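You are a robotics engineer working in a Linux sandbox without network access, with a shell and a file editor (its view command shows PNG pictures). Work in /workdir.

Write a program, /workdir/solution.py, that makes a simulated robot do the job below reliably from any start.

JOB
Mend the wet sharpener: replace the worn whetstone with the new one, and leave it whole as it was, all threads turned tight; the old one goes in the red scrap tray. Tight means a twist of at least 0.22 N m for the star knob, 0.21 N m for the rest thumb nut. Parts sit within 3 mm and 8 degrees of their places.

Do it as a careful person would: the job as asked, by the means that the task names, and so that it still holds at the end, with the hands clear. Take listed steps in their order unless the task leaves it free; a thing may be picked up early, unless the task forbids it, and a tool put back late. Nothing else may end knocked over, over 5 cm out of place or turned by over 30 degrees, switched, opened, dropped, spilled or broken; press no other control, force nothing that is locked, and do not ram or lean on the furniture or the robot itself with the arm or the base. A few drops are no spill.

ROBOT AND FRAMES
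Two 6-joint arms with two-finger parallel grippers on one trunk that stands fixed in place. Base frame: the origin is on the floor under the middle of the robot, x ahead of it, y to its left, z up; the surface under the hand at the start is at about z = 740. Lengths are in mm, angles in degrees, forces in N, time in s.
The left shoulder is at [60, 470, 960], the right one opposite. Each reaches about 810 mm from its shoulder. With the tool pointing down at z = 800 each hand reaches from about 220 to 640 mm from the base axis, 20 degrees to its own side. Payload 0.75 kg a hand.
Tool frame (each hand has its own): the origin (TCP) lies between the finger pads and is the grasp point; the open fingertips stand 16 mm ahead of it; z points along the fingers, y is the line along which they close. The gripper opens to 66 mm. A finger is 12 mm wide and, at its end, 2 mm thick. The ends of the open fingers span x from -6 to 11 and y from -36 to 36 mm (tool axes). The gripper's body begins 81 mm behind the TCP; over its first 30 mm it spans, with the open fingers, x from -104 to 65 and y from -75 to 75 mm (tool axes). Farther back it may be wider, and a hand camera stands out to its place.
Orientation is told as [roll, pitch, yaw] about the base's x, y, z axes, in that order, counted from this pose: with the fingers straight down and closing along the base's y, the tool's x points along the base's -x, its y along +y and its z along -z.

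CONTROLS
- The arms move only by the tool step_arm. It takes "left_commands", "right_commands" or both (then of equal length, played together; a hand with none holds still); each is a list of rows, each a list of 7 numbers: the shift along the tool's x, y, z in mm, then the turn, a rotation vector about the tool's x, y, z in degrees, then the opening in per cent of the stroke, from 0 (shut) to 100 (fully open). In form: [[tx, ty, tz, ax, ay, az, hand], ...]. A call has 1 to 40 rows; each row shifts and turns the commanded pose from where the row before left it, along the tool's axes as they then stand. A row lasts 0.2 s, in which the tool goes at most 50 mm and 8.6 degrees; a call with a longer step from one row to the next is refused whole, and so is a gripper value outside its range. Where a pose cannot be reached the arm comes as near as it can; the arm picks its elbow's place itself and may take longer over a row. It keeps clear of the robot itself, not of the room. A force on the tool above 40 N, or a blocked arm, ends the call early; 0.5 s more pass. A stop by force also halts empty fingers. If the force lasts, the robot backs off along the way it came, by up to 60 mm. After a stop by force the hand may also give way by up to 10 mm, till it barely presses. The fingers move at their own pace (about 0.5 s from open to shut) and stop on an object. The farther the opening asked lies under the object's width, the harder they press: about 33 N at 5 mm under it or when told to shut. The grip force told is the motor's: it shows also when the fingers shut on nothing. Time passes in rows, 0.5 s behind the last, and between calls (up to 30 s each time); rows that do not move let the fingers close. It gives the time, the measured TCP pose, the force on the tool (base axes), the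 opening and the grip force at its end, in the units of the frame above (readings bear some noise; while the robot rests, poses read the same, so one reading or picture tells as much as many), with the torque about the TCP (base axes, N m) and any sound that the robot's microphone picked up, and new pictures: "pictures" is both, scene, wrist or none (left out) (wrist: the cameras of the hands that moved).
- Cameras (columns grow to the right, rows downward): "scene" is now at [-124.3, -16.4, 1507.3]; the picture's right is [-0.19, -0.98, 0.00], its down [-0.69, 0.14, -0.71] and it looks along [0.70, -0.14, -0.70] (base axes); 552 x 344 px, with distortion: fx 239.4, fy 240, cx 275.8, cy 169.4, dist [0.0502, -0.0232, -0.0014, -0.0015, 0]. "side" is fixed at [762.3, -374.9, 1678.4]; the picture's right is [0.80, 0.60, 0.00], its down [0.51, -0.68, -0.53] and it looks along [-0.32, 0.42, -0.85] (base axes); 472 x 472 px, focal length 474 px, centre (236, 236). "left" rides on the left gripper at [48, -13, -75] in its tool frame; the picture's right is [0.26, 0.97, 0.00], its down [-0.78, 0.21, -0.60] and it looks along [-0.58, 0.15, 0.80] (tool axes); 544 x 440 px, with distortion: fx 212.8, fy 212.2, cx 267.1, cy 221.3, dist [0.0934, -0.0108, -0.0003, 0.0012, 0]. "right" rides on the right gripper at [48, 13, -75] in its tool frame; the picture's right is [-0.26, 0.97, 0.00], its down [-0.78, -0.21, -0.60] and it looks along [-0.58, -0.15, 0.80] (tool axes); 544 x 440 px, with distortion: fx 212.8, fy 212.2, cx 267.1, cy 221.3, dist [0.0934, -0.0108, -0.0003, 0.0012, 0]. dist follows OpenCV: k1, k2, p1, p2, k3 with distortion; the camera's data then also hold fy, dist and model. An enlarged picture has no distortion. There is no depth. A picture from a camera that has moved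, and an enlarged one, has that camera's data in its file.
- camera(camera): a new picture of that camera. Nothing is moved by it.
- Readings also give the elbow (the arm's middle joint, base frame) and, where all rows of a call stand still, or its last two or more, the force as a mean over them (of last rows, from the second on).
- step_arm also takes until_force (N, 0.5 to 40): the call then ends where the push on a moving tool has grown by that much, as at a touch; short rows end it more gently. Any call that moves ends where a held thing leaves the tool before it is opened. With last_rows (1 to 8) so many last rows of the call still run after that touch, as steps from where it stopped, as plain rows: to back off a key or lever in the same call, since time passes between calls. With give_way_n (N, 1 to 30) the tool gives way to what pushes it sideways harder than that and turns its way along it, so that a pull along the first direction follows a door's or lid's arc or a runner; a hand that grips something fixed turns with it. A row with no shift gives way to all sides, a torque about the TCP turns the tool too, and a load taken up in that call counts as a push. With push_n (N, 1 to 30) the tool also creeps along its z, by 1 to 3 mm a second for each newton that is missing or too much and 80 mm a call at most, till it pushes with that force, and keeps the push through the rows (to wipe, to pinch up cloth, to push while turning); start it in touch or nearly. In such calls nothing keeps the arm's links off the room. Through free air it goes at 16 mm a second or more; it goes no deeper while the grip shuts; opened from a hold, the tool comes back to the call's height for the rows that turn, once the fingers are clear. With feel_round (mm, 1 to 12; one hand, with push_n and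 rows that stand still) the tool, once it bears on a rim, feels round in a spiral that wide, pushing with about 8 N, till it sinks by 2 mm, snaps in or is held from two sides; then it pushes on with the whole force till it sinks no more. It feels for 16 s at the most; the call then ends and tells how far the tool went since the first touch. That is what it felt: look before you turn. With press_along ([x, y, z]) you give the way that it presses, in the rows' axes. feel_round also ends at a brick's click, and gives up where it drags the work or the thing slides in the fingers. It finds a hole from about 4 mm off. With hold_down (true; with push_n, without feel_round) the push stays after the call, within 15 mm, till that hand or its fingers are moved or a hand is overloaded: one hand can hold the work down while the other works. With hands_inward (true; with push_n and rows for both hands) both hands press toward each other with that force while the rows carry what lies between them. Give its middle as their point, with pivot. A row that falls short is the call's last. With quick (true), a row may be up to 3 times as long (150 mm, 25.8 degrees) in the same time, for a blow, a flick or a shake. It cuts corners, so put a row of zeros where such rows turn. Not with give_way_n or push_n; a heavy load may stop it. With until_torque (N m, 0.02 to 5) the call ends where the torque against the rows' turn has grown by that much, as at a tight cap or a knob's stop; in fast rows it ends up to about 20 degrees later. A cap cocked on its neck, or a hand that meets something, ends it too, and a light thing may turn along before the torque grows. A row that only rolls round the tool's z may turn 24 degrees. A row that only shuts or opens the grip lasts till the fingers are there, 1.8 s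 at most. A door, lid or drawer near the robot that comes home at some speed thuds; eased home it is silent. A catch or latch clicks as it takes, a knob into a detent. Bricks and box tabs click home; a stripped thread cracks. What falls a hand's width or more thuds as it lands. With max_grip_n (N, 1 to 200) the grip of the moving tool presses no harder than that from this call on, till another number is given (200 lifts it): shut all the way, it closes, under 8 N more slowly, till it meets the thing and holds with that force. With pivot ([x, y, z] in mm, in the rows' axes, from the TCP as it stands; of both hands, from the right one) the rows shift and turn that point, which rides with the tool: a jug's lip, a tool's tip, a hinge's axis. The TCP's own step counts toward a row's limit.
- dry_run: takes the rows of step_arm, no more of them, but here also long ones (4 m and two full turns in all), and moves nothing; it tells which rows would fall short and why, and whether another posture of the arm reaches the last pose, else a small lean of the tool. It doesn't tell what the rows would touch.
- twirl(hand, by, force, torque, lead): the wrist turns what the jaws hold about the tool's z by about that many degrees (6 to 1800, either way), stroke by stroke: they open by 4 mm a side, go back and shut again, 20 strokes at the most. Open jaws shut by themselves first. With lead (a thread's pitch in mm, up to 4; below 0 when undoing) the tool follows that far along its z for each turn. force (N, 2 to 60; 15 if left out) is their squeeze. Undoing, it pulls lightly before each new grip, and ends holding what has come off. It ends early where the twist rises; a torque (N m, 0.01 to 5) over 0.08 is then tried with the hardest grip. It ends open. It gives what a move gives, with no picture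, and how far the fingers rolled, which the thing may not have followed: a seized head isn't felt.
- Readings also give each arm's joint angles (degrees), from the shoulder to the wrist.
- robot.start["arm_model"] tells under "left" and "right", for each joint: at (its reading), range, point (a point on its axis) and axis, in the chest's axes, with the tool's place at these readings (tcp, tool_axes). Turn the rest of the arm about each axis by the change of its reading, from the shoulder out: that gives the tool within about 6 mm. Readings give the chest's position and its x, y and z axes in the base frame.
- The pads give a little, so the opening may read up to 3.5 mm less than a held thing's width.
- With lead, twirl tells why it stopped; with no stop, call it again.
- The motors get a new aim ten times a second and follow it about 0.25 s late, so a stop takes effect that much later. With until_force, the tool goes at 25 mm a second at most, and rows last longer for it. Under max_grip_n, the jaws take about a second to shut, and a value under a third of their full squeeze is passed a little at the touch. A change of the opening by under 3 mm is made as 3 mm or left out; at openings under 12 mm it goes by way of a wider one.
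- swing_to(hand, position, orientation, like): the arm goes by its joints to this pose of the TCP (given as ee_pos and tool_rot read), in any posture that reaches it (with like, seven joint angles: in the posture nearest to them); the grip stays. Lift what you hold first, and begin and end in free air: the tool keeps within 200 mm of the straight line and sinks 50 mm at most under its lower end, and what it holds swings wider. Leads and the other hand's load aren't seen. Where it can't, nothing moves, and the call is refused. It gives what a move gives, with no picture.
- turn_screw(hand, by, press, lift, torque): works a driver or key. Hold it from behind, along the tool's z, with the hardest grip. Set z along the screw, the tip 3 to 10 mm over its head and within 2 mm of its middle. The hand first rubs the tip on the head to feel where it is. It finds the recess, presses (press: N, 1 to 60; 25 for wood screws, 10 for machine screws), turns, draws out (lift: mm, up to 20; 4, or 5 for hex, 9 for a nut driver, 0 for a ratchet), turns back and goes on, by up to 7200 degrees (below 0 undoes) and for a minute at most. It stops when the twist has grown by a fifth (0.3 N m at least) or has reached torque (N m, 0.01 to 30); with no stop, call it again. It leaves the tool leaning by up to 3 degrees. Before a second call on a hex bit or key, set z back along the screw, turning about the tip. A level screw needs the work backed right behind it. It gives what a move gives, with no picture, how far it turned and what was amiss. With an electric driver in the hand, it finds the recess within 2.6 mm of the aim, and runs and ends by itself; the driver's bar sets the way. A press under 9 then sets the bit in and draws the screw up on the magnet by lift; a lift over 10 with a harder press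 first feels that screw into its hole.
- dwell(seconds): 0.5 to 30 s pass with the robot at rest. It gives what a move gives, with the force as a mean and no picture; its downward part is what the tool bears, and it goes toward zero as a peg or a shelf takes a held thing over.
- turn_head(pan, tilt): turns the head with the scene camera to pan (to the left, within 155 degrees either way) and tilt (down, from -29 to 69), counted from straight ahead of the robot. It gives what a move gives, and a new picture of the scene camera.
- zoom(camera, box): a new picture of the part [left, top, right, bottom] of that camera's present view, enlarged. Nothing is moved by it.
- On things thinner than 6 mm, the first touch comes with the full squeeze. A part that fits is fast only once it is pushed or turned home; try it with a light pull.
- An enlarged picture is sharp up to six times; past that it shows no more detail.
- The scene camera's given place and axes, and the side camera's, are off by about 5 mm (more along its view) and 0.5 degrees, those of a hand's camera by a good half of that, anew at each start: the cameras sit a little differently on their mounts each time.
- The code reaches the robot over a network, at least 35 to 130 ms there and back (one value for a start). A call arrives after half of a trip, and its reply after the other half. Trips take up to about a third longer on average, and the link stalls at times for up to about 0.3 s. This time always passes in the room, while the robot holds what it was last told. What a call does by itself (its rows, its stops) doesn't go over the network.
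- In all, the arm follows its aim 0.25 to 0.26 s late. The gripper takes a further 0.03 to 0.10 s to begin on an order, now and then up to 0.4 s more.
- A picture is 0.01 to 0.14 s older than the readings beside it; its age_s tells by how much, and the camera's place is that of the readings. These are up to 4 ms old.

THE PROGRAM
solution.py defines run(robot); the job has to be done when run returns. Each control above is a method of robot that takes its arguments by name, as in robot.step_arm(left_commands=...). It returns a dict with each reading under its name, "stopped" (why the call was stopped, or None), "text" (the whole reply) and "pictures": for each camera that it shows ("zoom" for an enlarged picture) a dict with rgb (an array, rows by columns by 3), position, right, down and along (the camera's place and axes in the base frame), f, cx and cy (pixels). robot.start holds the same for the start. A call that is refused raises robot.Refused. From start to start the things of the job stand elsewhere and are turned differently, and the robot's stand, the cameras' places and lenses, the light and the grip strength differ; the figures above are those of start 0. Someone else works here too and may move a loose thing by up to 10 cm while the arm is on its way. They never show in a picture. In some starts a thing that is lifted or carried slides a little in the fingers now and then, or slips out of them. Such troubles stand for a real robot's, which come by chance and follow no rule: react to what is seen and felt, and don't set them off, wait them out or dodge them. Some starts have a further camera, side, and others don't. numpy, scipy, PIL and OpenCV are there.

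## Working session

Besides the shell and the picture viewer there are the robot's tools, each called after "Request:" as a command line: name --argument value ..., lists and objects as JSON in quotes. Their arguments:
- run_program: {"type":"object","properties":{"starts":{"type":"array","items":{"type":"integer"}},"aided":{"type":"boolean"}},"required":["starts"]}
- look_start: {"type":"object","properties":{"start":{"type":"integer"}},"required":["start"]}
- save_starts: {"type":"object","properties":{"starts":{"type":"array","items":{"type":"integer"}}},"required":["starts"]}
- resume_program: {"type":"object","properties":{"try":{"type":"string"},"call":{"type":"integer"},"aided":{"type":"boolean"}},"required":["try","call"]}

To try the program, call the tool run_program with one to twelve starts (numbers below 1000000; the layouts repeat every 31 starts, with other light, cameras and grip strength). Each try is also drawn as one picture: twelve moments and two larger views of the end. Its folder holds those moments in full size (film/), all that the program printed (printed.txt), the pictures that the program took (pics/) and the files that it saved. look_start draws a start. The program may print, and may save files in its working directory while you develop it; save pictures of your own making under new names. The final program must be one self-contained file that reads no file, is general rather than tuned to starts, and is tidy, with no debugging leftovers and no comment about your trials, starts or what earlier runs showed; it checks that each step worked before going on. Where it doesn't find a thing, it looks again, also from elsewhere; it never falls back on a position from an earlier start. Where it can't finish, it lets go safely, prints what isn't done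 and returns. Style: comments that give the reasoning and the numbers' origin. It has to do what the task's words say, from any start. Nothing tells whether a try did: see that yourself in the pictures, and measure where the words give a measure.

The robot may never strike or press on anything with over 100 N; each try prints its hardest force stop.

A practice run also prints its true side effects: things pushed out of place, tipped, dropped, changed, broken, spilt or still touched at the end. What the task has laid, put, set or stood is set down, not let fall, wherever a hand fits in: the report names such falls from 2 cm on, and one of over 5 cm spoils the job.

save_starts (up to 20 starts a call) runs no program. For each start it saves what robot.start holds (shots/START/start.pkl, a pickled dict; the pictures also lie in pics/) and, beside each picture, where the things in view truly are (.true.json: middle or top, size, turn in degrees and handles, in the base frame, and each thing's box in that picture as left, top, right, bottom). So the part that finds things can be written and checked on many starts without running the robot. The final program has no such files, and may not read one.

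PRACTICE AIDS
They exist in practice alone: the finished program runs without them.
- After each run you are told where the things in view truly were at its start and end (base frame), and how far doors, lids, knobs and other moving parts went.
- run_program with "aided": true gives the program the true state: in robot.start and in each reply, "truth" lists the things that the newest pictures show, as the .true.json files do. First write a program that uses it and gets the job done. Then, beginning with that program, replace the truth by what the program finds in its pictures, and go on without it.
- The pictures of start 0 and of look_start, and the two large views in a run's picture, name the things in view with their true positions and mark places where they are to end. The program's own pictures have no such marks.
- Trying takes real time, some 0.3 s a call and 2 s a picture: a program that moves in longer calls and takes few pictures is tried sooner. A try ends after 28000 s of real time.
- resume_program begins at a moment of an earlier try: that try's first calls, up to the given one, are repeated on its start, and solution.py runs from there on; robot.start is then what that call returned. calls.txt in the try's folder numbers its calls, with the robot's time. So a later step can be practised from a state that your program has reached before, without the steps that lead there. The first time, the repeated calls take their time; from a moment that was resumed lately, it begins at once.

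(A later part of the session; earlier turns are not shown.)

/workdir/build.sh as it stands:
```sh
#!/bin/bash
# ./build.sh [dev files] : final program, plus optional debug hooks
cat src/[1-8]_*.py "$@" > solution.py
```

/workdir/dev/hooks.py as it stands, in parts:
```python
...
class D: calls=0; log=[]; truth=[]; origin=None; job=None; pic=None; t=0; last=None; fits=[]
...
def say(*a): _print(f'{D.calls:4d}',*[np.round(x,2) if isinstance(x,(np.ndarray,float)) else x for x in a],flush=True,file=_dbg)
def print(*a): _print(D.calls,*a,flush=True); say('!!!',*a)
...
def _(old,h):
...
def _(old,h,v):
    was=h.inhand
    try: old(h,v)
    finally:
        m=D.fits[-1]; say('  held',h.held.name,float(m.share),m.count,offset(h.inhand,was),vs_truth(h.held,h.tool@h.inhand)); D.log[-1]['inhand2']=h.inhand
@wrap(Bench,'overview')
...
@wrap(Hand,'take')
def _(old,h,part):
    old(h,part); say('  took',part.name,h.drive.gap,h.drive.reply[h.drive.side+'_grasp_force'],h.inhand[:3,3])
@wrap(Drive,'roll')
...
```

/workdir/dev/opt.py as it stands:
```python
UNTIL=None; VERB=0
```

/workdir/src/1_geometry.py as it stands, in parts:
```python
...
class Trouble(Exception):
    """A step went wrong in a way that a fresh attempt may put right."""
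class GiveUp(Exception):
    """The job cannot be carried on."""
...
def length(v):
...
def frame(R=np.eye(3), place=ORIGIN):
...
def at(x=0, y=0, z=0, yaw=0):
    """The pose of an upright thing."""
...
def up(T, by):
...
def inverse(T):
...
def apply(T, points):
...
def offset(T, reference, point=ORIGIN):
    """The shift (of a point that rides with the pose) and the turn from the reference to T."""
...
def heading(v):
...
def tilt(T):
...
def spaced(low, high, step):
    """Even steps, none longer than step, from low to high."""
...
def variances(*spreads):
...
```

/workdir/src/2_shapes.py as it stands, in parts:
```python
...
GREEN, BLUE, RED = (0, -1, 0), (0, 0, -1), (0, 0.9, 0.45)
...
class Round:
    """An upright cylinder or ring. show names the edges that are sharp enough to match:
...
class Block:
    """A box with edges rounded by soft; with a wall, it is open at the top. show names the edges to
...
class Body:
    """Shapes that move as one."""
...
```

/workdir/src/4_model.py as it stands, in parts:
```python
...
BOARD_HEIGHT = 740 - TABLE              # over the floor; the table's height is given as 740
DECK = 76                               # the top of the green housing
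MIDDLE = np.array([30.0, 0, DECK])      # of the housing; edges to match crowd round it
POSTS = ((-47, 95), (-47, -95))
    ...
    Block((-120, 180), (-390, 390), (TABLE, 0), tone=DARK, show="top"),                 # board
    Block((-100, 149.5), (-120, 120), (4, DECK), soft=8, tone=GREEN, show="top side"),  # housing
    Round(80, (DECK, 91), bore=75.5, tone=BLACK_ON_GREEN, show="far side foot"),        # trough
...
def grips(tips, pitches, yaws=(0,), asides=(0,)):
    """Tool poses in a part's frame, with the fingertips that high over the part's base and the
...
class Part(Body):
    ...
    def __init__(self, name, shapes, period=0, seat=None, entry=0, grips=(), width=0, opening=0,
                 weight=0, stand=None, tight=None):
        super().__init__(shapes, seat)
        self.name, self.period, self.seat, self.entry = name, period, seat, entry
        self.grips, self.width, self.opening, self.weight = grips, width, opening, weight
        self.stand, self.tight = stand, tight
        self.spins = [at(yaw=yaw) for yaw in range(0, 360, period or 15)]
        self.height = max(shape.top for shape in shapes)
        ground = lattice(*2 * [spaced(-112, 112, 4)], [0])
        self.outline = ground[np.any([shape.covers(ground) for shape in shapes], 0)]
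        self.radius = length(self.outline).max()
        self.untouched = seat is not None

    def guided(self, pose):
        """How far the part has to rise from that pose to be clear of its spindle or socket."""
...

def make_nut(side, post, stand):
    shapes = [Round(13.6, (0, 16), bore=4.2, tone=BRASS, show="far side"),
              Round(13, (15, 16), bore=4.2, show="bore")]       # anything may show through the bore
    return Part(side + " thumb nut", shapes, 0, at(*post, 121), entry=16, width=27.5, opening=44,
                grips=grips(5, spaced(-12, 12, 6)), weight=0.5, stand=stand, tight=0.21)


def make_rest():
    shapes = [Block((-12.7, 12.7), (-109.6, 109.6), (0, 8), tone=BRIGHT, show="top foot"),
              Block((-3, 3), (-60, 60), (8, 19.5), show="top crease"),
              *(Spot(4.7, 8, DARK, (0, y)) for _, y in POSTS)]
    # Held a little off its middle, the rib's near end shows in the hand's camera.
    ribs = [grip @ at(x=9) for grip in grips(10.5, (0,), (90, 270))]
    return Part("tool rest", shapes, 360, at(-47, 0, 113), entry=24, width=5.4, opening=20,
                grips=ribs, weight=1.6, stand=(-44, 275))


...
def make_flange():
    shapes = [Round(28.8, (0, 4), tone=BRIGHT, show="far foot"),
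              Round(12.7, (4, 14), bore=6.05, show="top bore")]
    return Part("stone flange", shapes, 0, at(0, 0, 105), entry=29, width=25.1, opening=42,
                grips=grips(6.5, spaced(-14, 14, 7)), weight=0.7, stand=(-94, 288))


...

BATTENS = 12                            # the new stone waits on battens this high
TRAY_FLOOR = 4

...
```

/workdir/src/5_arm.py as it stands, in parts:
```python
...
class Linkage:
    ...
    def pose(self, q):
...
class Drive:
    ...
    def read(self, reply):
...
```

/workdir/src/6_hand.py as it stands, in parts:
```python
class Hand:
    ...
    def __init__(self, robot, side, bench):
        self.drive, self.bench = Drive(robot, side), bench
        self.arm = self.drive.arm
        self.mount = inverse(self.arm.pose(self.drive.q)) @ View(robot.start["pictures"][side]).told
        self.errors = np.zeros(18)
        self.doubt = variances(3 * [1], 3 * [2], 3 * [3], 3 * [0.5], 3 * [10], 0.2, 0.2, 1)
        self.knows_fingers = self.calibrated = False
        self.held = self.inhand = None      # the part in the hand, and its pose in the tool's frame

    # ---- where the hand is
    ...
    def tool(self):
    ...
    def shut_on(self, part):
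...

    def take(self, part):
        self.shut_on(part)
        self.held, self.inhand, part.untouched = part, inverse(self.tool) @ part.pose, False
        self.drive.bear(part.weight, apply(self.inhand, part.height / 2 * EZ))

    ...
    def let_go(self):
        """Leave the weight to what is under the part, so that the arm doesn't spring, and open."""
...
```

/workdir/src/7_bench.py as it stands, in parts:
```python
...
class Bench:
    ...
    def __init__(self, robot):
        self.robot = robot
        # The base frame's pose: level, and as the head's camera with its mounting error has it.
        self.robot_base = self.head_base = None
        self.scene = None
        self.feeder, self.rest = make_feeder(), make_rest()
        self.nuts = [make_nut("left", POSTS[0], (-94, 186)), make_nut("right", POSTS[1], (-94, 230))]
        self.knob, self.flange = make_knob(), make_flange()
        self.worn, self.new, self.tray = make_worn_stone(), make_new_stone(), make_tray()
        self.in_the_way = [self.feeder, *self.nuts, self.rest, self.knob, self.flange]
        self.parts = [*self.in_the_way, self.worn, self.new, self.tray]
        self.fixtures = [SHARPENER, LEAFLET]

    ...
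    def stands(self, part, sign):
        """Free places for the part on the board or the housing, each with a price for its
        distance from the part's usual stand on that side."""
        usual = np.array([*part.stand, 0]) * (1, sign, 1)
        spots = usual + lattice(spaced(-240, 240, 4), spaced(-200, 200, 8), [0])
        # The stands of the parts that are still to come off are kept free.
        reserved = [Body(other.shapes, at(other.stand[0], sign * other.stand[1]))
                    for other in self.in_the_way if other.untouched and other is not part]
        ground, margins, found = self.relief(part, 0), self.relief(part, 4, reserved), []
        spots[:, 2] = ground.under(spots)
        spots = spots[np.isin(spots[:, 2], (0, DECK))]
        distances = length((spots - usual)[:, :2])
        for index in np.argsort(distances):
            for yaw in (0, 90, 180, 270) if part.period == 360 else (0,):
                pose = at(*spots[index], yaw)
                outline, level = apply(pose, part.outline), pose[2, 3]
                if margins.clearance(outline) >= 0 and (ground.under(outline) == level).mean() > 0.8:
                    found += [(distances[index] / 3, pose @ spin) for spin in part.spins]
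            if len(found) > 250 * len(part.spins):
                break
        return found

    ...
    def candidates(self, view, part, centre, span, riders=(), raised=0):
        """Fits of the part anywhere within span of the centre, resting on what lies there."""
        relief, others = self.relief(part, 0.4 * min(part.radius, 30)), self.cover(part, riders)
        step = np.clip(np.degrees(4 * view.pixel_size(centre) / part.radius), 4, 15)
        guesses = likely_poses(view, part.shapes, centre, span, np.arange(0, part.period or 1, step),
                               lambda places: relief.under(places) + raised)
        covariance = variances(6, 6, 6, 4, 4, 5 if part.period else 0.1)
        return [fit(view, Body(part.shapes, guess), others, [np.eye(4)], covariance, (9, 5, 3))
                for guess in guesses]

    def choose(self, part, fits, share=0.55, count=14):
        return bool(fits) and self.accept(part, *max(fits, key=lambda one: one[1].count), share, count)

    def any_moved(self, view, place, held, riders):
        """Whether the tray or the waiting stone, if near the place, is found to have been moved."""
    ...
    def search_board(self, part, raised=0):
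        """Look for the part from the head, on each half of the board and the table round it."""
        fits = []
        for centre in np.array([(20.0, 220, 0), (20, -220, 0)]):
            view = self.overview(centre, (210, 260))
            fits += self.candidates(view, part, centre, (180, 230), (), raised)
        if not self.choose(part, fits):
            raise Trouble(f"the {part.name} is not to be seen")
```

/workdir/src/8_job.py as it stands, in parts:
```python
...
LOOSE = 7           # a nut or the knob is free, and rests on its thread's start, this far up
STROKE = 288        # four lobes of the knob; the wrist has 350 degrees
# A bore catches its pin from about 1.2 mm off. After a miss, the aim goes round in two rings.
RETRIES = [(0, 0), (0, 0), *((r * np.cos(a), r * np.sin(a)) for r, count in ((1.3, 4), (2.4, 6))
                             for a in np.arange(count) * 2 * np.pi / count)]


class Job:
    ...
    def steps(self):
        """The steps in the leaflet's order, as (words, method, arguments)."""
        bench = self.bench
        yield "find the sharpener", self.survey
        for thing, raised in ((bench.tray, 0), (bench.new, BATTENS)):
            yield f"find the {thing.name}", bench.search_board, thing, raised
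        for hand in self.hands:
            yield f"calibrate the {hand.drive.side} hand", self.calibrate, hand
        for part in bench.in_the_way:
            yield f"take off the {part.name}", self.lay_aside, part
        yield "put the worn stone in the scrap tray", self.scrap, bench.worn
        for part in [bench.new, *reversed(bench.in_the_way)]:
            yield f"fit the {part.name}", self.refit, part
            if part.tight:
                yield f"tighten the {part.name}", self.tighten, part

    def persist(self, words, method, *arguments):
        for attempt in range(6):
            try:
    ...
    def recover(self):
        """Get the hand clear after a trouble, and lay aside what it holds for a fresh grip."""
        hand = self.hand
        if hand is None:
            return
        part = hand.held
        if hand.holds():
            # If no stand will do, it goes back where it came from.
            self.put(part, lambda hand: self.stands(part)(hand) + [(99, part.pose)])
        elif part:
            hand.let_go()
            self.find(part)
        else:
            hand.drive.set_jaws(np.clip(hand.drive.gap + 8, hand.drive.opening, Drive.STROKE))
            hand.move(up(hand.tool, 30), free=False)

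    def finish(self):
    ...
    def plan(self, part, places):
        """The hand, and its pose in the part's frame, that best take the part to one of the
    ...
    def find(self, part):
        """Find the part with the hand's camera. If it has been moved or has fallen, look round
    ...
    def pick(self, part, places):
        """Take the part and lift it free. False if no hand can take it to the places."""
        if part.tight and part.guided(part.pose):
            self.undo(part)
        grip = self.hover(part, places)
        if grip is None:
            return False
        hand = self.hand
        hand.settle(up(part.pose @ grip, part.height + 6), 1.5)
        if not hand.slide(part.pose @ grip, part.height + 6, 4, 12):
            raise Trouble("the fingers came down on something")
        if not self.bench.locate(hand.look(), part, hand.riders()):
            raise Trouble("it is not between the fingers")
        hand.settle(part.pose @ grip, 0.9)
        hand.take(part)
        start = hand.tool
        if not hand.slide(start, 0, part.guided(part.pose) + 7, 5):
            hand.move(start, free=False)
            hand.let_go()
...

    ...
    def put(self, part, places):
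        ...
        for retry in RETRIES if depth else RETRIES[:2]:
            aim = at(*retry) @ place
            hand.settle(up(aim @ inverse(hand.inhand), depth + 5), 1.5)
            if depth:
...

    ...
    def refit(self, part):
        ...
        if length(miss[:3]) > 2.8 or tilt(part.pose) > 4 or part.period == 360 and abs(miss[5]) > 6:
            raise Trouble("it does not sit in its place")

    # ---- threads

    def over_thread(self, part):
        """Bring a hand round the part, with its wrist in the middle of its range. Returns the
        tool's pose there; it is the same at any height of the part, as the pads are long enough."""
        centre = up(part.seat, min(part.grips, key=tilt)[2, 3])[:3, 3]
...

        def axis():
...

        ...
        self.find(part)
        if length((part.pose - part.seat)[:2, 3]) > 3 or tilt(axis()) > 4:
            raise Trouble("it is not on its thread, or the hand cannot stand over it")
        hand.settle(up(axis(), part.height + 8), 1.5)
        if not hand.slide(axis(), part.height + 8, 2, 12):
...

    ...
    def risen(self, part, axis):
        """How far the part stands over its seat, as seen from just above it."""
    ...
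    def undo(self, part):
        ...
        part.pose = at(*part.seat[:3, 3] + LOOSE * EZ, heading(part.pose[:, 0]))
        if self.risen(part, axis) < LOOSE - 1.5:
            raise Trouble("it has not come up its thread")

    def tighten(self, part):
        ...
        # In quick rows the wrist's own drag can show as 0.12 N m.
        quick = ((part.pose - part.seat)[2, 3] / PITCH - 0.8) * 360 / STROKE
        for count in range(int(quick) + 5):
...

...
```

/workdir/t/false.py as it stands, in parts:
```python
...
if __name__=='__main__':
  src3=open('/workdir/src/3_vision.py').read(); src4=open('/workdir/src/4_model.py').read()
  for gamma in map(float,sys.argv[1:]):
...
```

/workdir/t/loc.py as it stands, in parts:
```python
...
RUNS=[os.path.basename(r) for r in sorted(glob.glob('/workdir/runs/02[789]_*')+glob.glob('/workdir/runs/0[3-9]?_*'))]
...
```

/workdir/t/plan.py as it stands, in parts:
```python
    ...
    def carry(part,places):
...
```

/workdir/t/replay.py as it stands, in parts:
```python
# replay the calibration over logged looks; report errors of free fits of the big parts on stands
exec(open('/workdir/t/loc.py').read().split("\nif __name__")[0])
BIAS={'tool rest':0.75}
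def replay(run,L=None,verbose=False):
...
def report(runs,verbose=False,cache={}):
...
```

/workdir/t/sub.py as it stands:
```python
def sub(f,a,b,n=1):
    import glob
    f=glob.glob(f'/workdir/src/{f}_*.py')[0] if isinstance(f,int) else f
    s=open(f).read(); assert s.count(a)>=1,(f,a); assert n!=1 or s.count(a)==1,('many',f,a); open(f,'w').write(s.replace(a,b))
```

View /workdir/v/a.png

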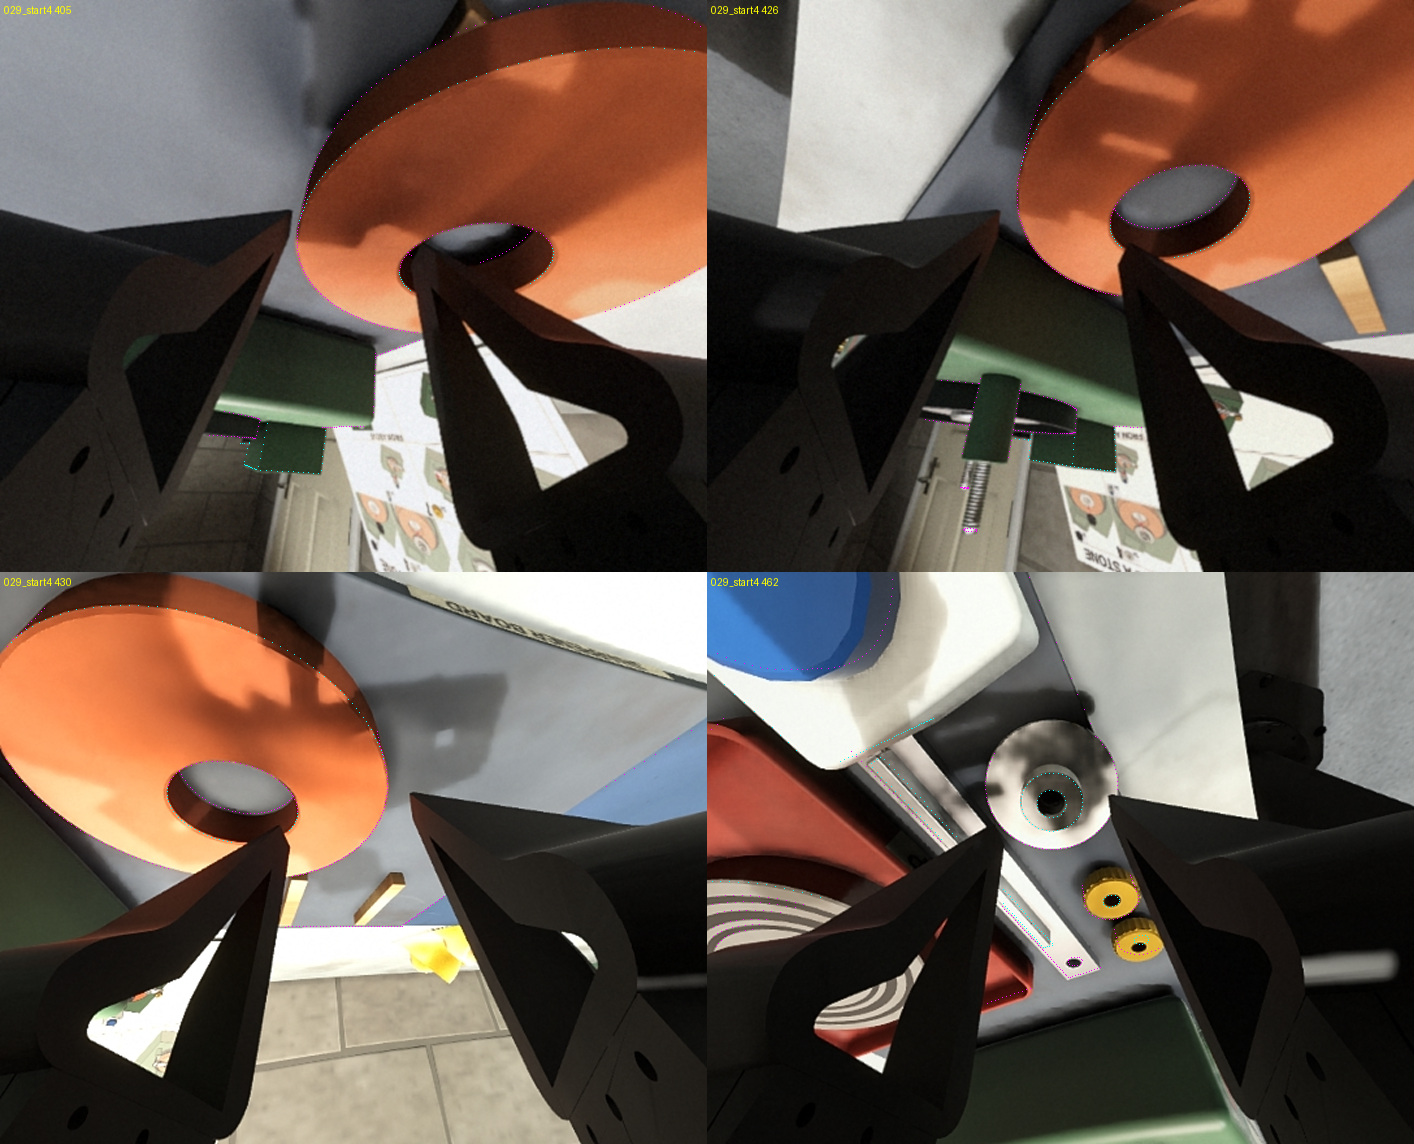

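```bash
cd /workdir && python - <<'E'
exec(open('/workdir/t/sub.py').read())
# model
sub(4,"DECK = 76                               # the top of the green housing","DECK = 75                               # the top of the green housing")
sub(4,"(4, DECK), soft=8","(4, DECK + 1), soft=8")
sub(4,"""        self.untouched = seat is not None
""","""        self.untouched, self.threaded = seat is not None, tight is not None
""")
sub(4,"def make_nut(side, post, stand):","def make_nut(side, post):")
sub(4,"weight=0.5, stand=stand, tight=0.21)","weight=0.5, stand=(-94, 295), tight=0.21)")
sub(4,"grips(10.5, (0,), (90, 270))","grips(9.5, (0,), (90, 270))")
sub(4,"grips=grips(6.5, spaced(-14, 14, 7)), weight=0.7, stand=(-94, 288))","grips=grips(5.5, spaced(-14, 14, 7)), weight=0.7, stand=(-94, 186))")
sub(4,"BATTENS = 12                            # the new stone waits on battens this high\n","BATTENS = Round(78, (0, 12))            # encloses the two on which the new stone waits\n")
# hand
sub(6,"""        self.held = self.inhand = None      # the part in the hand, and its pose in the tool's frame
""","""        # The part in the hand, and its pose in the tool's frame: as gripped, and as last seen.
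        self.held = self.gripped = self.inhand = None
""")
sub(6,'''    def take(self, part):
        self.shut_on(part)
        self.held, self.inhand, part.untouched = part, inverse(self.tool) @ part.pose, False
''','''    def take(self, part, grip):
        self.shut_on(part)
        self.gripped = self.inhand = inverse(self.tool) @ part.pose
        self.gripped[1, 3] = inverse(grip)[1, 3]        # the pads have centred it
        self.held, part.untouched = part, False
''')
# bench
sub(7,'''        self.nuts = [make_nut("left", POSTS[0], (-94, 186)), make_nut("right", POSTS[1], (-94, 230))]''','''        self.nuts = [make_nut("left", POSTS[0]), make_nut("right", POSTS[1])]''')
sub(7,'''        # The stands of the parts that are still to come off are kept free.
        reserved = [Body(other.shapes, at(other.stand[0], sign * other.stand[1]))
                    for other in self.in_the_way if other.untouched and other is not part]
''','''        # The stands of the larger parts that are still to come off are kept free.
        reserved = [Body(other.shapes, at(other.stand[0], sign * other.stand[1]))
                    for other in (self.rest, self.flange) if other.untouched and other is not part]
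''')
sub(7,"covariance = variances(6, 6, 6, 4, 4, 5 if part.period else 0.1)","covariance = variances(6, 6, 3, 4, 4, 5 if part.period else 0.1)")
sub(7,'''    def choose(self, part, fits, share=0.55, count=14):
''','''    def choose(self, part, fits, share=0.55, count=14):
        for twin in (nut for nut in self.nuts if part in self.nuts and nut is not part):
            fits = [one for one in fits if length((one[0] - twin.pose)[:2, 3]) > twin.radius]
''')
sub(7,'''        if not self.choose(part, fits):
            raise Trouble(f"the {part.name} is not to be seen")
''','''        if not self.choose(part, fits):
            raise Trouble(f"the {part.name} is not to be seen")

    def find_new_stone(self):
        self.search_board(self.new, BATTENS.top)
        self.fixtures.append(Body([BATTENS], at(*self.new.pose[:2, 3])))
''')
# job
sub(8,'''# A bore catches its pin from about 1.2 mm off. After a miss, the aim goes round in two rings.
RETRIES = [(0, 0), (0, 0), *((r * np.cos(a), r * np.sin(a)) for r, count in ((1.3, 4), (2.4, 6))
                             for a in np.arange(count) * 2 * np.pi / count)]
''','''# A bore catches its pin from about 1.2 mm off. After a miss, the aim goes round in two rings,
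# each beginning along the tool's x, where its camera is least sure.
RETRIES = [(0, 0), (0, 0), (1.4, 0), (-1.4, 0), (0, 1.3), (0, -1.3),
           (2.6, 0), (-2.6, 0), (1.4, 2), (-1.4, -2), (1.4, -2), (-1.4, 2)]
''')
sub(8,'''        """The steps in the leaflet's order, as (words, method, arguments)."""''','''        """The steps in the leaflet's order, each as its words, its method and any arguments."""''')
sub(8,'''        for thing, raised in ((bench.tray, 0), (bench.new, BATTENS)):
            yield f"find the {thing.name}", bench.search_board, thing, raised
''','''        yield "find the scrap tray", bench.search_board, bench.tray
        yield "find the new stone", bench.find_new_stone
''')
sub(8,'''            yield f"fit the {part.name}", self.refit, part
            if part.tight:
                yield f"tighten the {part.name}", self.tighten, part
''','''            if part.tight:
                yield f"fit and tighten the {part.name}", self.fasten, part
            else:
                yield f"fit the {part.name}", self.refit, part
''')
sub(8,'''        if part.tight and part.guided(part.pose):
            self.undo(part)''','''        if part.threaded:
            self.undo(part)''')
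sub(8,"        hand.take(part)\n","        hand.take(part, grip)\n")
sub(8,'''            hand.let_go()
            raise Trouble("it does not come free")''','''            hand.let_go()
            part.threaded = bool(part.tight and part.guided(part.pose))
            raise Trouble("it does not come free")''')
sub(8,"            aim = at(*retry) @ place\n","            aim = frame(place=apply(at(yaw=heading(hand.tool[:, 0])), (*retry, 0))) @ place\n")
sub(8,'''            raise Trouble("it does not sit in its place")
''','''            raise Trouble("it does not sit in its place")

    def fasten(self, part):
        if not part.threaded:
            self.refit(part)
        self.tighten(part)
''')
sub(8,'''        if length((part.pose - part.seat)[:2, 3]) > 3 or tilt(axis()) > 4:
            raise Trouble("it is not on its thread, or the hand cannot stand over it")
''','''        if length((part.pose - part.seat)[:2, 3]) > 3:
            part.threaded = False
            raise Trouble("it is not on its thread")
        if tilt(axis()) > 4:
            raise GiveUp(f"neither hand can stand straight over the {part.name}")
''')
sub(8,'''        self.find(part)
        return part.pose[2, 3] - part.seat[2, 3]
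''','''        self.find(part)
        rise = (part.pose - part.seat)[2, 3]
        part.threaded = rise < LOOSE - 2
        return rise
''')
sub(8,'''        if self.risen(part, axis) < LOOSE - 1.5:
''','''        self.risen(part, axis)
        if part.threaded:
''')
sub(8,'''        quick = ((part''','''        part.threaded = True
        quick = ((part''')
sub('/workdir/dev/hooks.py',"def _(old,h,part):\n    old(h,part);","def _(old,h,part,g):\n    old(h,part,g);")
sub('/workdir/dev/hooks.py',"m=D.fits[-1]; say('  held',h.held.name,float(m.share),m.count,offset(h.inhand,was),","m=D.fits[-1]; say('  held',h.held.name,float(m.share),m.count,offset(h.inhand,was),'SLID' if h.gripped is not g else '',")
sub('/workdir/dev/hooks.py',"    was=h.inhand\n","    was=h.inhand; g=h.gripped\n")
E
cat t/plan.py
```

```text
exec(open('/workdir/t/common.py').read())
rng=np.random.default_rng(0)
for n in map(int,sys.argv[1:]):
    s,o=start(n); job=Job(Fake(s)); job.hand=job.hands[1]; b=job.bench; b.robot_base=frame(place=-o); b.new.pose=at(85,275,12); b.tray.pose=at(70,-275); out=[]; t0=time.time()
    def carry(part,places):
        c=job.plan(part,places)
        if c is None: out.append(f'{part.name}: NONE'); return False
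        h,g=c; job.hand=h; g=g@at(*rng.normal(0,.7,3)); h.held=part; pr,place=job.best_place(h,part,g,places(h),job.reliefs(part)); h.held=None
        if place is None: out.append(f'{part.name}: NOPLACE'); return False
        out.append(f"{part.name} {h.drive.side[0]} p{tilt(g)*np.sign(g[2,0]):.0f} y{heading(-(part.pose@g)[:,0]):.0f}>{heading(-(place@g)[:,0]):.0f} s{length(h.wrist(part.pose@g)):.0f}>{length(h.wrist(place@g)):.0f} {place[:3,3].astype(int)} ${pr:.1f}")
        part.pose=at(*rng.normal(0,1,2))@place; part.untouched=False; return True
    way=[b.feeder,*b.nuts,b.rest,b.knob,b.flange]
    for p in way:
        if p.tight: p.pose=up(p.seat,LOOSE)
        carry(p,job.stands(p))
    carry(b.worn,lambda h:[(0,up(b.tray.pose,4)@s) for s in b.worn.spins])
    for p in [b.new,*way[::-1]]:
        pl=lambda h:[(0,up(p.seat,LOOSE if p.tight else 0)@s) for s in p.spins]
        if not carry(p,pl): carry(p,job.stands(p)); carry(p,pl)
        p.pose=p.seat
    print(n,o,round(time.time()-t0)); print('   '+'\n   '.join(out))
```

```bash
cd /workdir && cat > t/a.py <<'E'
exec(open('/workdir/t/replay.py').read().split("\nif __name__")[0])
runs=[r for r in RUNS if r[:3]=='029'][:6]
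src4=open('/workdir/src/4_model.py').read()
old="Block((-100, 149.5), (-120, 120), (4, DECK + 1), soft=8"
V=[old,"Block((-100, 149.5), (-120, 120), (4, DECK), soft=6","Block((-100, 149.5), (-120, 120), (4, DECK), soft=7","Block((-100, 150), (-120, 120), (4, DECK), soft=8"]
_m=match; S=[]
def match(view,bodies,*a):
    m=_m(view,bodies,*a)
    if len(bodies)>1 and m.count>60: S.append(m.share)
    return m
for v in V[int(sys.argv[1])::2]:
    exec(src4.replace(old,v)); print(v); S.clear(); report(runs); print('  share',np.mean(S).round(4),len(S))
E
(OMP_NUM_THREADS=1 python t/a.py 0 > /tmp/a1.txt &  OMP_NUM_THREADS=1 python t/a.py 1 > /tmp/a2.txt; wait); cat /tmp/a1.txt /tmp/a2.txt
```

```text
Block((-100, 149.5), (-120, 120), (4, DECK + 1), soft=8
  stand big   88 mean [-0.39 -0.01 -0.11] sd [0.61 0.62 0.8 ] max [1.9 1.9 2.8]
  stand small 30 mean [-0.38 -0.26  0.01] sd [0.47 0.68 0.06] max [1.2 1.5 0.1]
  seat  big   91 mean [ 0.07 -0.02 -0.33] sd [0.47 0.47 0.7 ] max [1.5 1.9 2. ]
  seat  small 160 mean [ 0.03 -0.3  -0.  ] sd [0.37 0.46 0.03] max [1.4 2.  0.1]
  share 0.8751 397
Block((-100, 149.5), (-120, 120), (4, DECK), soft=7
  stand big   88 mean [-0.41  0.04 -0.1 ] sd [0.62 0.65 0.81] max [1.9 1.8 2.9]
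  stand small 30 mean [-0.39 -0.23  0.01] sd [0.52 0.72 0.06] max [1.3 1.4 0.1]
  seat  big   91 mean [ 0.08 -0.02 -0.36] sd [0.48 0.47 0.72] max [1.5 1.8 2. ]
  seat  small 160 mean [ 0.02 -0.3  -0.  ] sd [0.37 0.48 0.04] max [1.5 2.1 0.1]
  share 0.8775 397
Block((-100, 149.5), (-120, 120), (4, DECK), soft=6
  stand big   88 mean [-0.45  0.05 -0.03] sd [0.65 0.72 0.81] max [2.  1.9 2.9]
  stand small 30 mean [-0.43 -0.19  0.01] sd [0.47 0.8  0.06] max [1.2 1.5 0.1]
  seat  big   91 mean [ 0.03 -0.02 -0.27] sd [0.5  0.49 0.71] max [1.6 1.9 2. ]
  seat  small 160 mean [ 0.03 -0.29 -0.  ] sd [0.38 0.5  0.04] max [1.6 2.1 0.1]
  share 0.8709 397
Block((-100, 150), (-120, 120), (4, DECK), soft=8
  stand big   88 mean [-0.29  0.03 -0.17] sd [0.66 0.63 0.83] max [2.  1.9 2.7]
  stand small 30 mean [-0.31 -0.23  0.02] sd [0.51 0.7  0.06] max [1.2 1.3 0.1]
  seat  big   91 mean [ 0.14 -0.02 -0.48] sd [0.45 0.46 0.71] max [1.4 1.8 2.1]
  seat  small 159 mean [ 0.03 -0.3  -0.01] sd [0.38 0.46 0.04] max [1.3 1.8 0.1]
  share 0.8789 397
```

```bash
cd /workdir && python - <<'E'
exec(open('/workdir/t/sub.py').read())
sub(4,"Block((-100, 149.5), (-120, 120), (4, DECK + 1), soft=8, tone=GREEN, show=\"top side\"),  # housing","Block((-100, 150), (-120, 120), (4, DECK), soft=8, tone=GREEN, show=\"top side\"),    # housing")
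sub('/workdir/t/plan.py',"b.tray.pose=at(70,-275);","b.tray.pose=at(70,-275); b.fixtures.append(Body([BATTENS],at(85,275)));")
sub('/workdir/t/plan.py',"    carry(b.worn,lambda h:[(0,up(b.tray.pose,4)@s) for s in b.worn.spins])\n","    pl=lambda h:[(0,up(b.tray.pose,4)@s) for s in b.worn.spins]\n    if not carry(b.worn,pl): carry(b.worn,job.stands(b.worn)); carry(b.worn,pl)\n")
E
(OMP_NUM_THREADS=1 python t/plan.py 0 1 2 3 4 5 > /tmp/a1.txt &  OMP_NUM_THREADS=1 python t/plan.py 7 8 9 12 21 > /tmp/a2.txt; wait); cat /tmp/a1.txt /tmp/a2.txt | awk '/^[0-9]/{print; next} /NONE|NOPLACE/{print; next} {split($NF,a,"$"); if (a[2]>5 || $0 ~ /stone [lr] /) print}'
```

```text
0 [415.  50. 752.] 4
   left thumb nut l p0 y-45>-105 s471>288 [-106  279    0] $7.3
   worn stone r p-24 y45>105 s547>521 [  70 -275    4] $2.9
   new stone l p-24 y-105>-45 s510>471 [ 0  0 85] $3.6
1 [ 465. -100.  752.] 4
   right thumb nut r p0 y45>60 s475>341 [ -78 -279    0] $7.8
   worn stone r p-24 y45>105 s477>540 [  70 -275    4] $3.0
   new stone l p-32 y-75>-30 s535>586 [ 0  0 85] $6.7
2 [415.   0. 752.] 4
   right thumb nut r p0 y45>105 s508>315 [-106 -279    0] $7.3
   worn stone r p-24 y45>105 s507>506 [  70 -275    4] $2.9
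   new stone l p-24 y-105>-45 s520>508 [ 0  0 85] $3.9
   drip feeder r p40 y90>180 s362>583 [114   0 103] $6.4
3 [415. 100. 752.] 4
   left thumb nut l p0 y-45>-105 s438>266 [-106  279    0] $7.4
   worn stone r p-24 y30>90 s582>515 [  70 -275    4] $2.9
   new stone l p-24 y-105>-45 s506>439 [ 0  0 85] $3.7
4 [ 415. -150.  752.] 4
   right thumb nut r p0 y45>60 s409>279 [ -82 -279    0] $6.9
   worn stone r p-24 y45>105 s409>491 [  70 -275    4] $3.0
   new stone: NONE
   new stone l p-24 y-75>-60 s465>435 [-45 200   0] $2.4
   new stone r p-24 y30>45 s559>403 [ 0  0 85] $4.1
5 [ 465. -150.  752.] 4
   left thumb nut r p0 y-45>105 s567>300 [-106 -279    0] $7.5
   right thumb nut r p0 y45>45 s448>337 [ -74 -271    0] $10.7
   worn stone r p-24 y30>105 s436>541 [  70 -275    4] $3.0
   new stone: NONE
   new stone l p-24 y-75>-60 s506>463 [-45 200   0] $2.5
   new stone r p-32 y30>45 s560>409 [ 0  0 85] $4.5
7 [365.  50. 752.] 4
   left thumb nut l p0 y-45>-60 s439>269 [-78 279   0] $7.7
   worn stone r p-24 y60>105 s529>474 [  70 -275    4] $2.9
   new stone l p-24 y-105>-45 s461>438 [ 0  0 85] $3.6
8 [465. -50. 752.] 4
   right thumb nut r p0 y45>60 s506>358 [ -78 -279    0] $7.7
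   worn stone r p-24 y45>105 s507>545 [  70 -275    4] $2.9
   new stone l p-24 y-75>-30 s534>572 [ 0  0 85] $5.1
   drip feeder r p40 y90>180 s369>576 [114   0 103] $6.1
9 [ 365. -100.  752.] 4
   right thumb nut r p0 y45>45 s405>247 [ -78 -279    0] $8.7
   worn stone r p-24 y45>105 s402>441 [  70 -275    4] $3.0
   new stone l p-24 y-105>-45 s507>560 [ 0  0 85] $4.5
12 [365. -50. 752.] 5
   right thumb nut r p0 y45>60 s440>261 [ -94 -271    0] $8.1
   worn stone r p-24 y45>105 s438>447 [  70 -275    4] $3.0
   new stone l p-24 y-105>-60 s488>528 [ 0  0 85] $3.7
21 [ 415. -100.  752.] 4
   right thumb nut r p0 y45>60 s439>291 [ -82 -279    0] $6.9
   worn stone r p-24 y45>105 s439>491 [  70 -275    4] $3.0
   new stone l p-24 y-90>-30 s529>583 [ 0  0 85] $5.5
```

```bash
cd /workdir && sed -i 's/stand=(-94, 295)/stand=(-90, 270)/' src/4_model.py && (OMP_NUM_THREADS=1 python t/plan.py 0 1 3 > /tmp/a1.txt &  OMP_NUM_THREADS=1 python t/plan.py 5 9 > /tmp/a2.txt; wait); cat /tmp/a1.txt /tmp/a2.txt
```

```text
0 [415.  50. 752.] 6
   drip feeder l p24 y180>-90 s582>302 [-92 360   0] $2.7
   left thumb nut l p0 y-45>-60 s471>307 [-90 270   0] $0.2
   right thumb nut r p0 y60>45 s546>367 [ -90 -270    0] $0.1
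   tool rest l p0 y-90>-90 s532>340 [-44 275   0] $0.4
   star knob l p-6 y-36>-90 s548>564 [100  80  75] $1.9
   stone flange l p0 y-15>15 s564>352 [-94 186   0] $1.1
   worn stone r p-24 y45>105 s547>521 [  70 -275    4] $2.9
   new stone l p-24 y-105>-45 s510>471 [ 0  0 85] $3.6
   stone flange l p0 y15>-15 s351>564 [  0   0 105] $1.3
   star knob l p-6 y-90>-36 s564>548 [  0   0 126] $1.0
   tool rest l p0 y-90>-90 s340>531 [-47   0 113] $1.3
   right thumb nut r p0 y60>60 s365>545 [-47 -95 128] $0.0
   left thumb nut l p0 y-60>-45 s306>471 [-47  95 128] $0.0
   drip feeder l p24 y-90>180 s304>583 [114   0 103] $4.9
1 [ 465. -100.  752.] 6
   drip feeder r p24 y180>90 s583>329 [ -92 -360    0] $2.7
   left thumb nut r p6 y-90>60 s584>350 [ -90 -270    0] $0.8
   right thumb nut r p0 y45>60 s475>347 [ -86 -238    0] $10.9
   tool rest r p0 y90>90 s526>368 [ -48 -275    0] $1.8
   star knob r p-6 y36>54 s547>571 [100 -80  75] $2.8
   stone flange r p0 y15>-15 s563>363 [ -94 -186    0] $1.0
   worn stone r p-24 y45>105 s477>540 [  70 -275    4] $3.0
   new stone l p-32 y-75>-30 s535>586 [ 0  0 85] $6.7
   stone flange r p0 y-15>15 s362>563 [  0   0 105] $1.3
   star knob r p-6 y54>36 s571>547 [  0   0 126] $1.0
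   tool rest r p0 y90>90 s367>526 [-47   0 113] $1.3
   right thumb nut r p0 y75>45 s346>475 [-47 -95 128] $0.0
   left thumb nut r p6 y60>-75 s350>589 [-47  95 128] $3.5
   drip feeder r p24 y90>180 s328>583 [114   0 103] $5.0
3 [415. 100. 752.] 7
   drip feeder l p16 y180>-90 s570>275 [-92 360   0] $1.9
   left thumb nut l p0 y-45>-60 s439>285 [-90 270   0] $0.2
   right thumb nut r p0 y60>60 s586>403 [ -90 -270    0] $0.1
   tool rest l p0 y-90>-90 s495>324 [-44 275   0] $0.4
   star knob l p0 y-0>-126 s533>547 [100  80  75] $0.5
   stone flange l p0 y-15>15 s528>321 [-94 186   0] $1.1
   worn stone r p-24 y30>90 s582>515 [  70 -275    4] $2.9
   new stone l p-24 y-105>-45 s505>439 [ 0  0 85] $3.9
   stone flange l p0 y15>-15 s323>529 [  0   0 105] $0.2
   star knob l p0 y-126>-0 s545>533 [  0   0 126] $0.2
   tool rest l p0 y-90>-90 s323>494 [-47   0 113] $1.3
   right thumb nut r p0 y60>60 s401>584 [-47 -95 128] $1.9
   left thumb nut l p0 y-60>-45 s284>439 [-47  95 128] $0.0
   drip feeder l p16 y-90>180 s276>569 [114   0 103] $3.5
5 [ 465. -150.  752.] 8
   drip feeder r p16 y180>90 s577>316 [ -92 -360    0] $2.0
   left thumb nut r p0 y-45>60 s566>320 [ -90 -270    0] $0.3
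   right thumb nut r p0 y45>60 s448>341 [ -74 -246    0] $9.9
   tool rest r p0 y90>90 s494>364 [ -44 -275    0] $3.5
   star knob r p0 y36>126 s537>565 [100 -80  75] $1.3
   stone flange r p0 y15>-15 s531>340 [ -94 -186    0] $1.0
   worn stone r p-24 y30>105 s437>541 [  70 -275    4] $3.0
   new stone: NONE
   new stone l p-24 y-75>-60 s506>463 [-45 200   0] $2.5
   new stone r p-32 y30>45 s562>410 [ 0  0 85] $4.6
   stone flange r p0 y-15>15 s341>532 [  0   0 105] $0.2
   star knob r p0 y126>36 s567>536 [  0   0 126] $0.2
   tool rest r p0 y90>90 s364>493 [-47   0 113] $1.3
   right thumb nut r p0 y60>45 s341>448 [-47 -95 128] $0.1
   left thumb nut r p0 y60>-45 s319>567 [-47  95 128] $1.5
   drip feeder r p16 y90>180 s315>577 [114   0 103] $3.9
9 [ 365. -100.  752.] 6
   drip feeder r p0 y180>90 s577>219 [ -92 -360    0] $3.6
   left thumb nut l p0 y-60>-60 s560>371 [-90 270   0] $0.0
   right thumb nut r p6 y45>45 s424>259 [ -90 -270    0] $0.8
   tool rest r p0 y90>90 s464>271 [ -48 -275    0] $1.7
   star knob r p0 y36>126 s501>506 [100 -80  75] $0.5
   stone flange r p0 y15>-15 s496>282 [ -94 -186    0] $1.1
   worn stone r p-24 y45>105 s403>441 [  70 -275    4] $3.0
   new stone l p-24 y-105>-45 s508>560 [ 0  0 85] $4.2
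   stone flange r p0 y-15>15 s282>496 [  0   0 105] $0.2
   star knob r p0 y126>36 s503>501 [  0   0 126] $0.3
   tool rest r p0 y90>90 s273>465 [-47   0 113] $1.3
   right thumb nut r p6 y60>45 s258>425 [-47 -95 128] $0.6
   left thumb nut l p0 y-60>-60 s371>560 [-47  95 128] $0.7
   drip feeder r p0 y90>180 s218>577 [114   0 103] $2.3
```

```bash
cd /workdir && sed -i 's/stand=(-94, 186)/stand=(-94, 176)/; s/stand=(-90, 270)/stand=(-92, 268)/' src/4_model.py && (OMP_NUM_THREADS=1 python t/plan.py 0 1 2 3 4 > /tmp/a1.txt &  OMP_NUM_THREADS=1 python t/plan.py 5 7 8 9 12 21 > /tmp/a2.txt; wait); cat /tmp/a1.txt /tmp/a2.txt | grep -E "^[0-9]|NO|flange.* 0\]|nut.* 0\]|rest.* 0\]"
```

```text
0 [415.  50. 752.] 8
   left thumb nut l p0 y-45>-60 s471>306 [-92 268   0] $0.2
   right thumb nut r p0 y60>45 s546>367 [ -92 -268    0] $0.1
   tool rest l p0 y-90>-90 s532>340 [-44 275   0] $0.4
   stone flange l p-14 y-15>-60 s523>310 [-94 176   0] $1.6
1 [ 465. -100.  752.] 8
   left thumb nut r p6 y-90>60 s584>349 [ -92 -268    0] $0.8
   right thumb nut r p0 y45>60 s475>346 [ -88 -236    0] $10.9
   tool rest r p0 y90>90 s526>368 [ -48 -275    0] $1.8
   stone flange r p-14 y15>60 s517>323 [ -94 -176    0] $1.7
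2 [415.   0. 752.] 7
   left thumb nut l p0 y-45>-45 s507>334 [-92 268   0] $0.1
   right thumb nut r p0 y45>60 s508>334 [ -92 -268    0] $0.1
   tool rest l p0 y-90>-90 s572>364 [-44 275   0] $0.3
   stone flange l p-14 y-45>-60 s552>345 [-94 176   0] $1.5
3 [415. 100. 752.] 8
   left thumb nut l p0 y-45>-60 s438>284 [-92 268   0] $0.2
   right thumb nut r p0 y60>60 s585>403 [ -92 -268    0] $0.1
   tool rest l p0 y-90>-90 s494>324 [-44 275   0] $0.4
   stone flange l p0 y-15>90 s530>325 [-94 176   0] $2.8
4 [ 415. -150.  752.] 8
   left thumb nut r p0 y-45>45 s535>271 [ -92 -268    0] $0.2
   right thumb nut r p0 y45>60 s409>283 [ -88 -236    0] $11.0
   tool rest r p0 y90>90 s458>310 [ -48 -275    0] $1.8
   stone flange r p0 y15>-90 s494>297 [ -94 -176    0] $2.8
   new stone: NONE
5 [ 465. -150.  752.] 9
   left thumb nut r p0 y-45>60 s566>318 [ -92 -268    0] $0.3
   right thumb nut r p0 y45>60 s448>340 [ -76 -244    0] $9.9
   tool rest r p0 y90>90 s494>364 [ -44 -275    0] $3.5
   stone flange r p0 y15>-105 s531>341 [ -94 -176    0] $3.0
   new stone: NONE
7 [365.  50. 752.] 9
   left thumb nut l p0 y-45>-60 s440>263 [-92 268   0] $0.1
   right thumb nut r p0 y60>60 s518>332 [ -92 -268    0] $0.1
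   tool rest l p0 y-90>-90 s505>297 [-44 275   0] $0.3
   stone flange l p-14 y-15>-60 s494>274 [-94 176   0] $1.5
8 [465. -50. 752.] 6
   left thumb nut l p0 y-45>-45 s576>404 [-92 268   0] $0.1
   right thumb nut r p0 y45>60 s507>351 [ -92 -268    0] $0.2
   tool rest r p0 y90>90 s562>383 [ -48 -275    0] $1.7
   stone flange r p-14 y45>60 s545>350 [ -94 -176    0] $1.6
9 [ 365. -100.  752.] 8
   left thumb nut l p0 y-60>-60 s561>372 [-92 268   0] $0.0
   right thumb nut r p6 y45>60 s424>255 [ -92 -268    0] $1.1
   tool rest r p0 y90>90 s465>277 [ -44 -275    0] $3.4
   stone flange r p0 y15>-105 s494>286 [ -94 -176    0] $3.1
12 [365. -50. 752.] 7
   left thumb nut l p0 y-60>-60 s519>333 [-92 268   0] $0.1
   right thumb nut r p0 y45>60 s440>263 [ -92 -268    0] $0.1
   tool rest r p0 y90>90 s503>291 [ -48 -275    0] $1.7
   stone flange r p0 y15>-15 s534>315 [ -98 -184    0] $4.1
21 [ 415. -100.  752.] 7
   left thumb nut r p0 y-45>60 s576>284 [ -92 -268    0] $0.2
   right thumb nut r p0 y45>60 s439>309 [ -76 -244    0] $9.8
   tool rest r p0 y90>90 s494>324 [ -44 -275    0] $3.4
   stone flange r p0 y15>-90 s528>323 [ -94 -176    0] $2.8
```

```bash
cd /workdir && sed -i 's/stand=(-94, 176)/stand=(-94, 186)/; s/stand=(-92, 268)/stand=(-92, 272)/' src/4_model.py && OMP_NUM_THREADS=1 python t/plan.py 1 5 0 | grep -E "^[0-9]|NO|flange.* 0\]|nut.* 0\]|rest.* 0\]"; ./build.sh dev/hooks.py dev/opt.py && python -c "import solution" && python -m pyflakes src/*.py 2>/dev/null | head -3
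```

```text
1 [ 465. -100.  752.] 6
   left thumb nut r p6 y-90>60 s586>345 [ -92 -272    0] $0.8
   right thumb nut r p0 y45>60 s476>353 [ -76 -248    0] $9.8
   tool rest r p0 y90>90 s527>373 [ -44 -275    0] $3.4
   stone flange r p0 y15>-15 s563>363 [ -94 -186    0] $1.1
5 [ 465. -150.  752.] 7
   left thumb nut r p0 y-45>60 s565>319 [ -92 -272    0] $0.3
   right thumb nut r p0 y45>60 s448>329 [ -88 -240    0] $11.0
   tool rest r p0 y90>90 s492>359 [ -48 -275    0] $1.8
   stone flange r p0 y15>-15 s531>340 [ -94 -186    0] $1.0
   new stone: NONE
0 [415.  50. 752.] 8
   left thumb nut l p0 y-45>-60 s472>304 [-92 272   0] $0.2
   right thumb nut r p0 y60>45 s546>365 [ -92 -272    0] $0.1
   tool rest l p0 y-90>-90 s531>340 [-44 275   0] $0.4
   stone flange l p0 y-15>15 s563>351 [-94 186   0] $1.1
```

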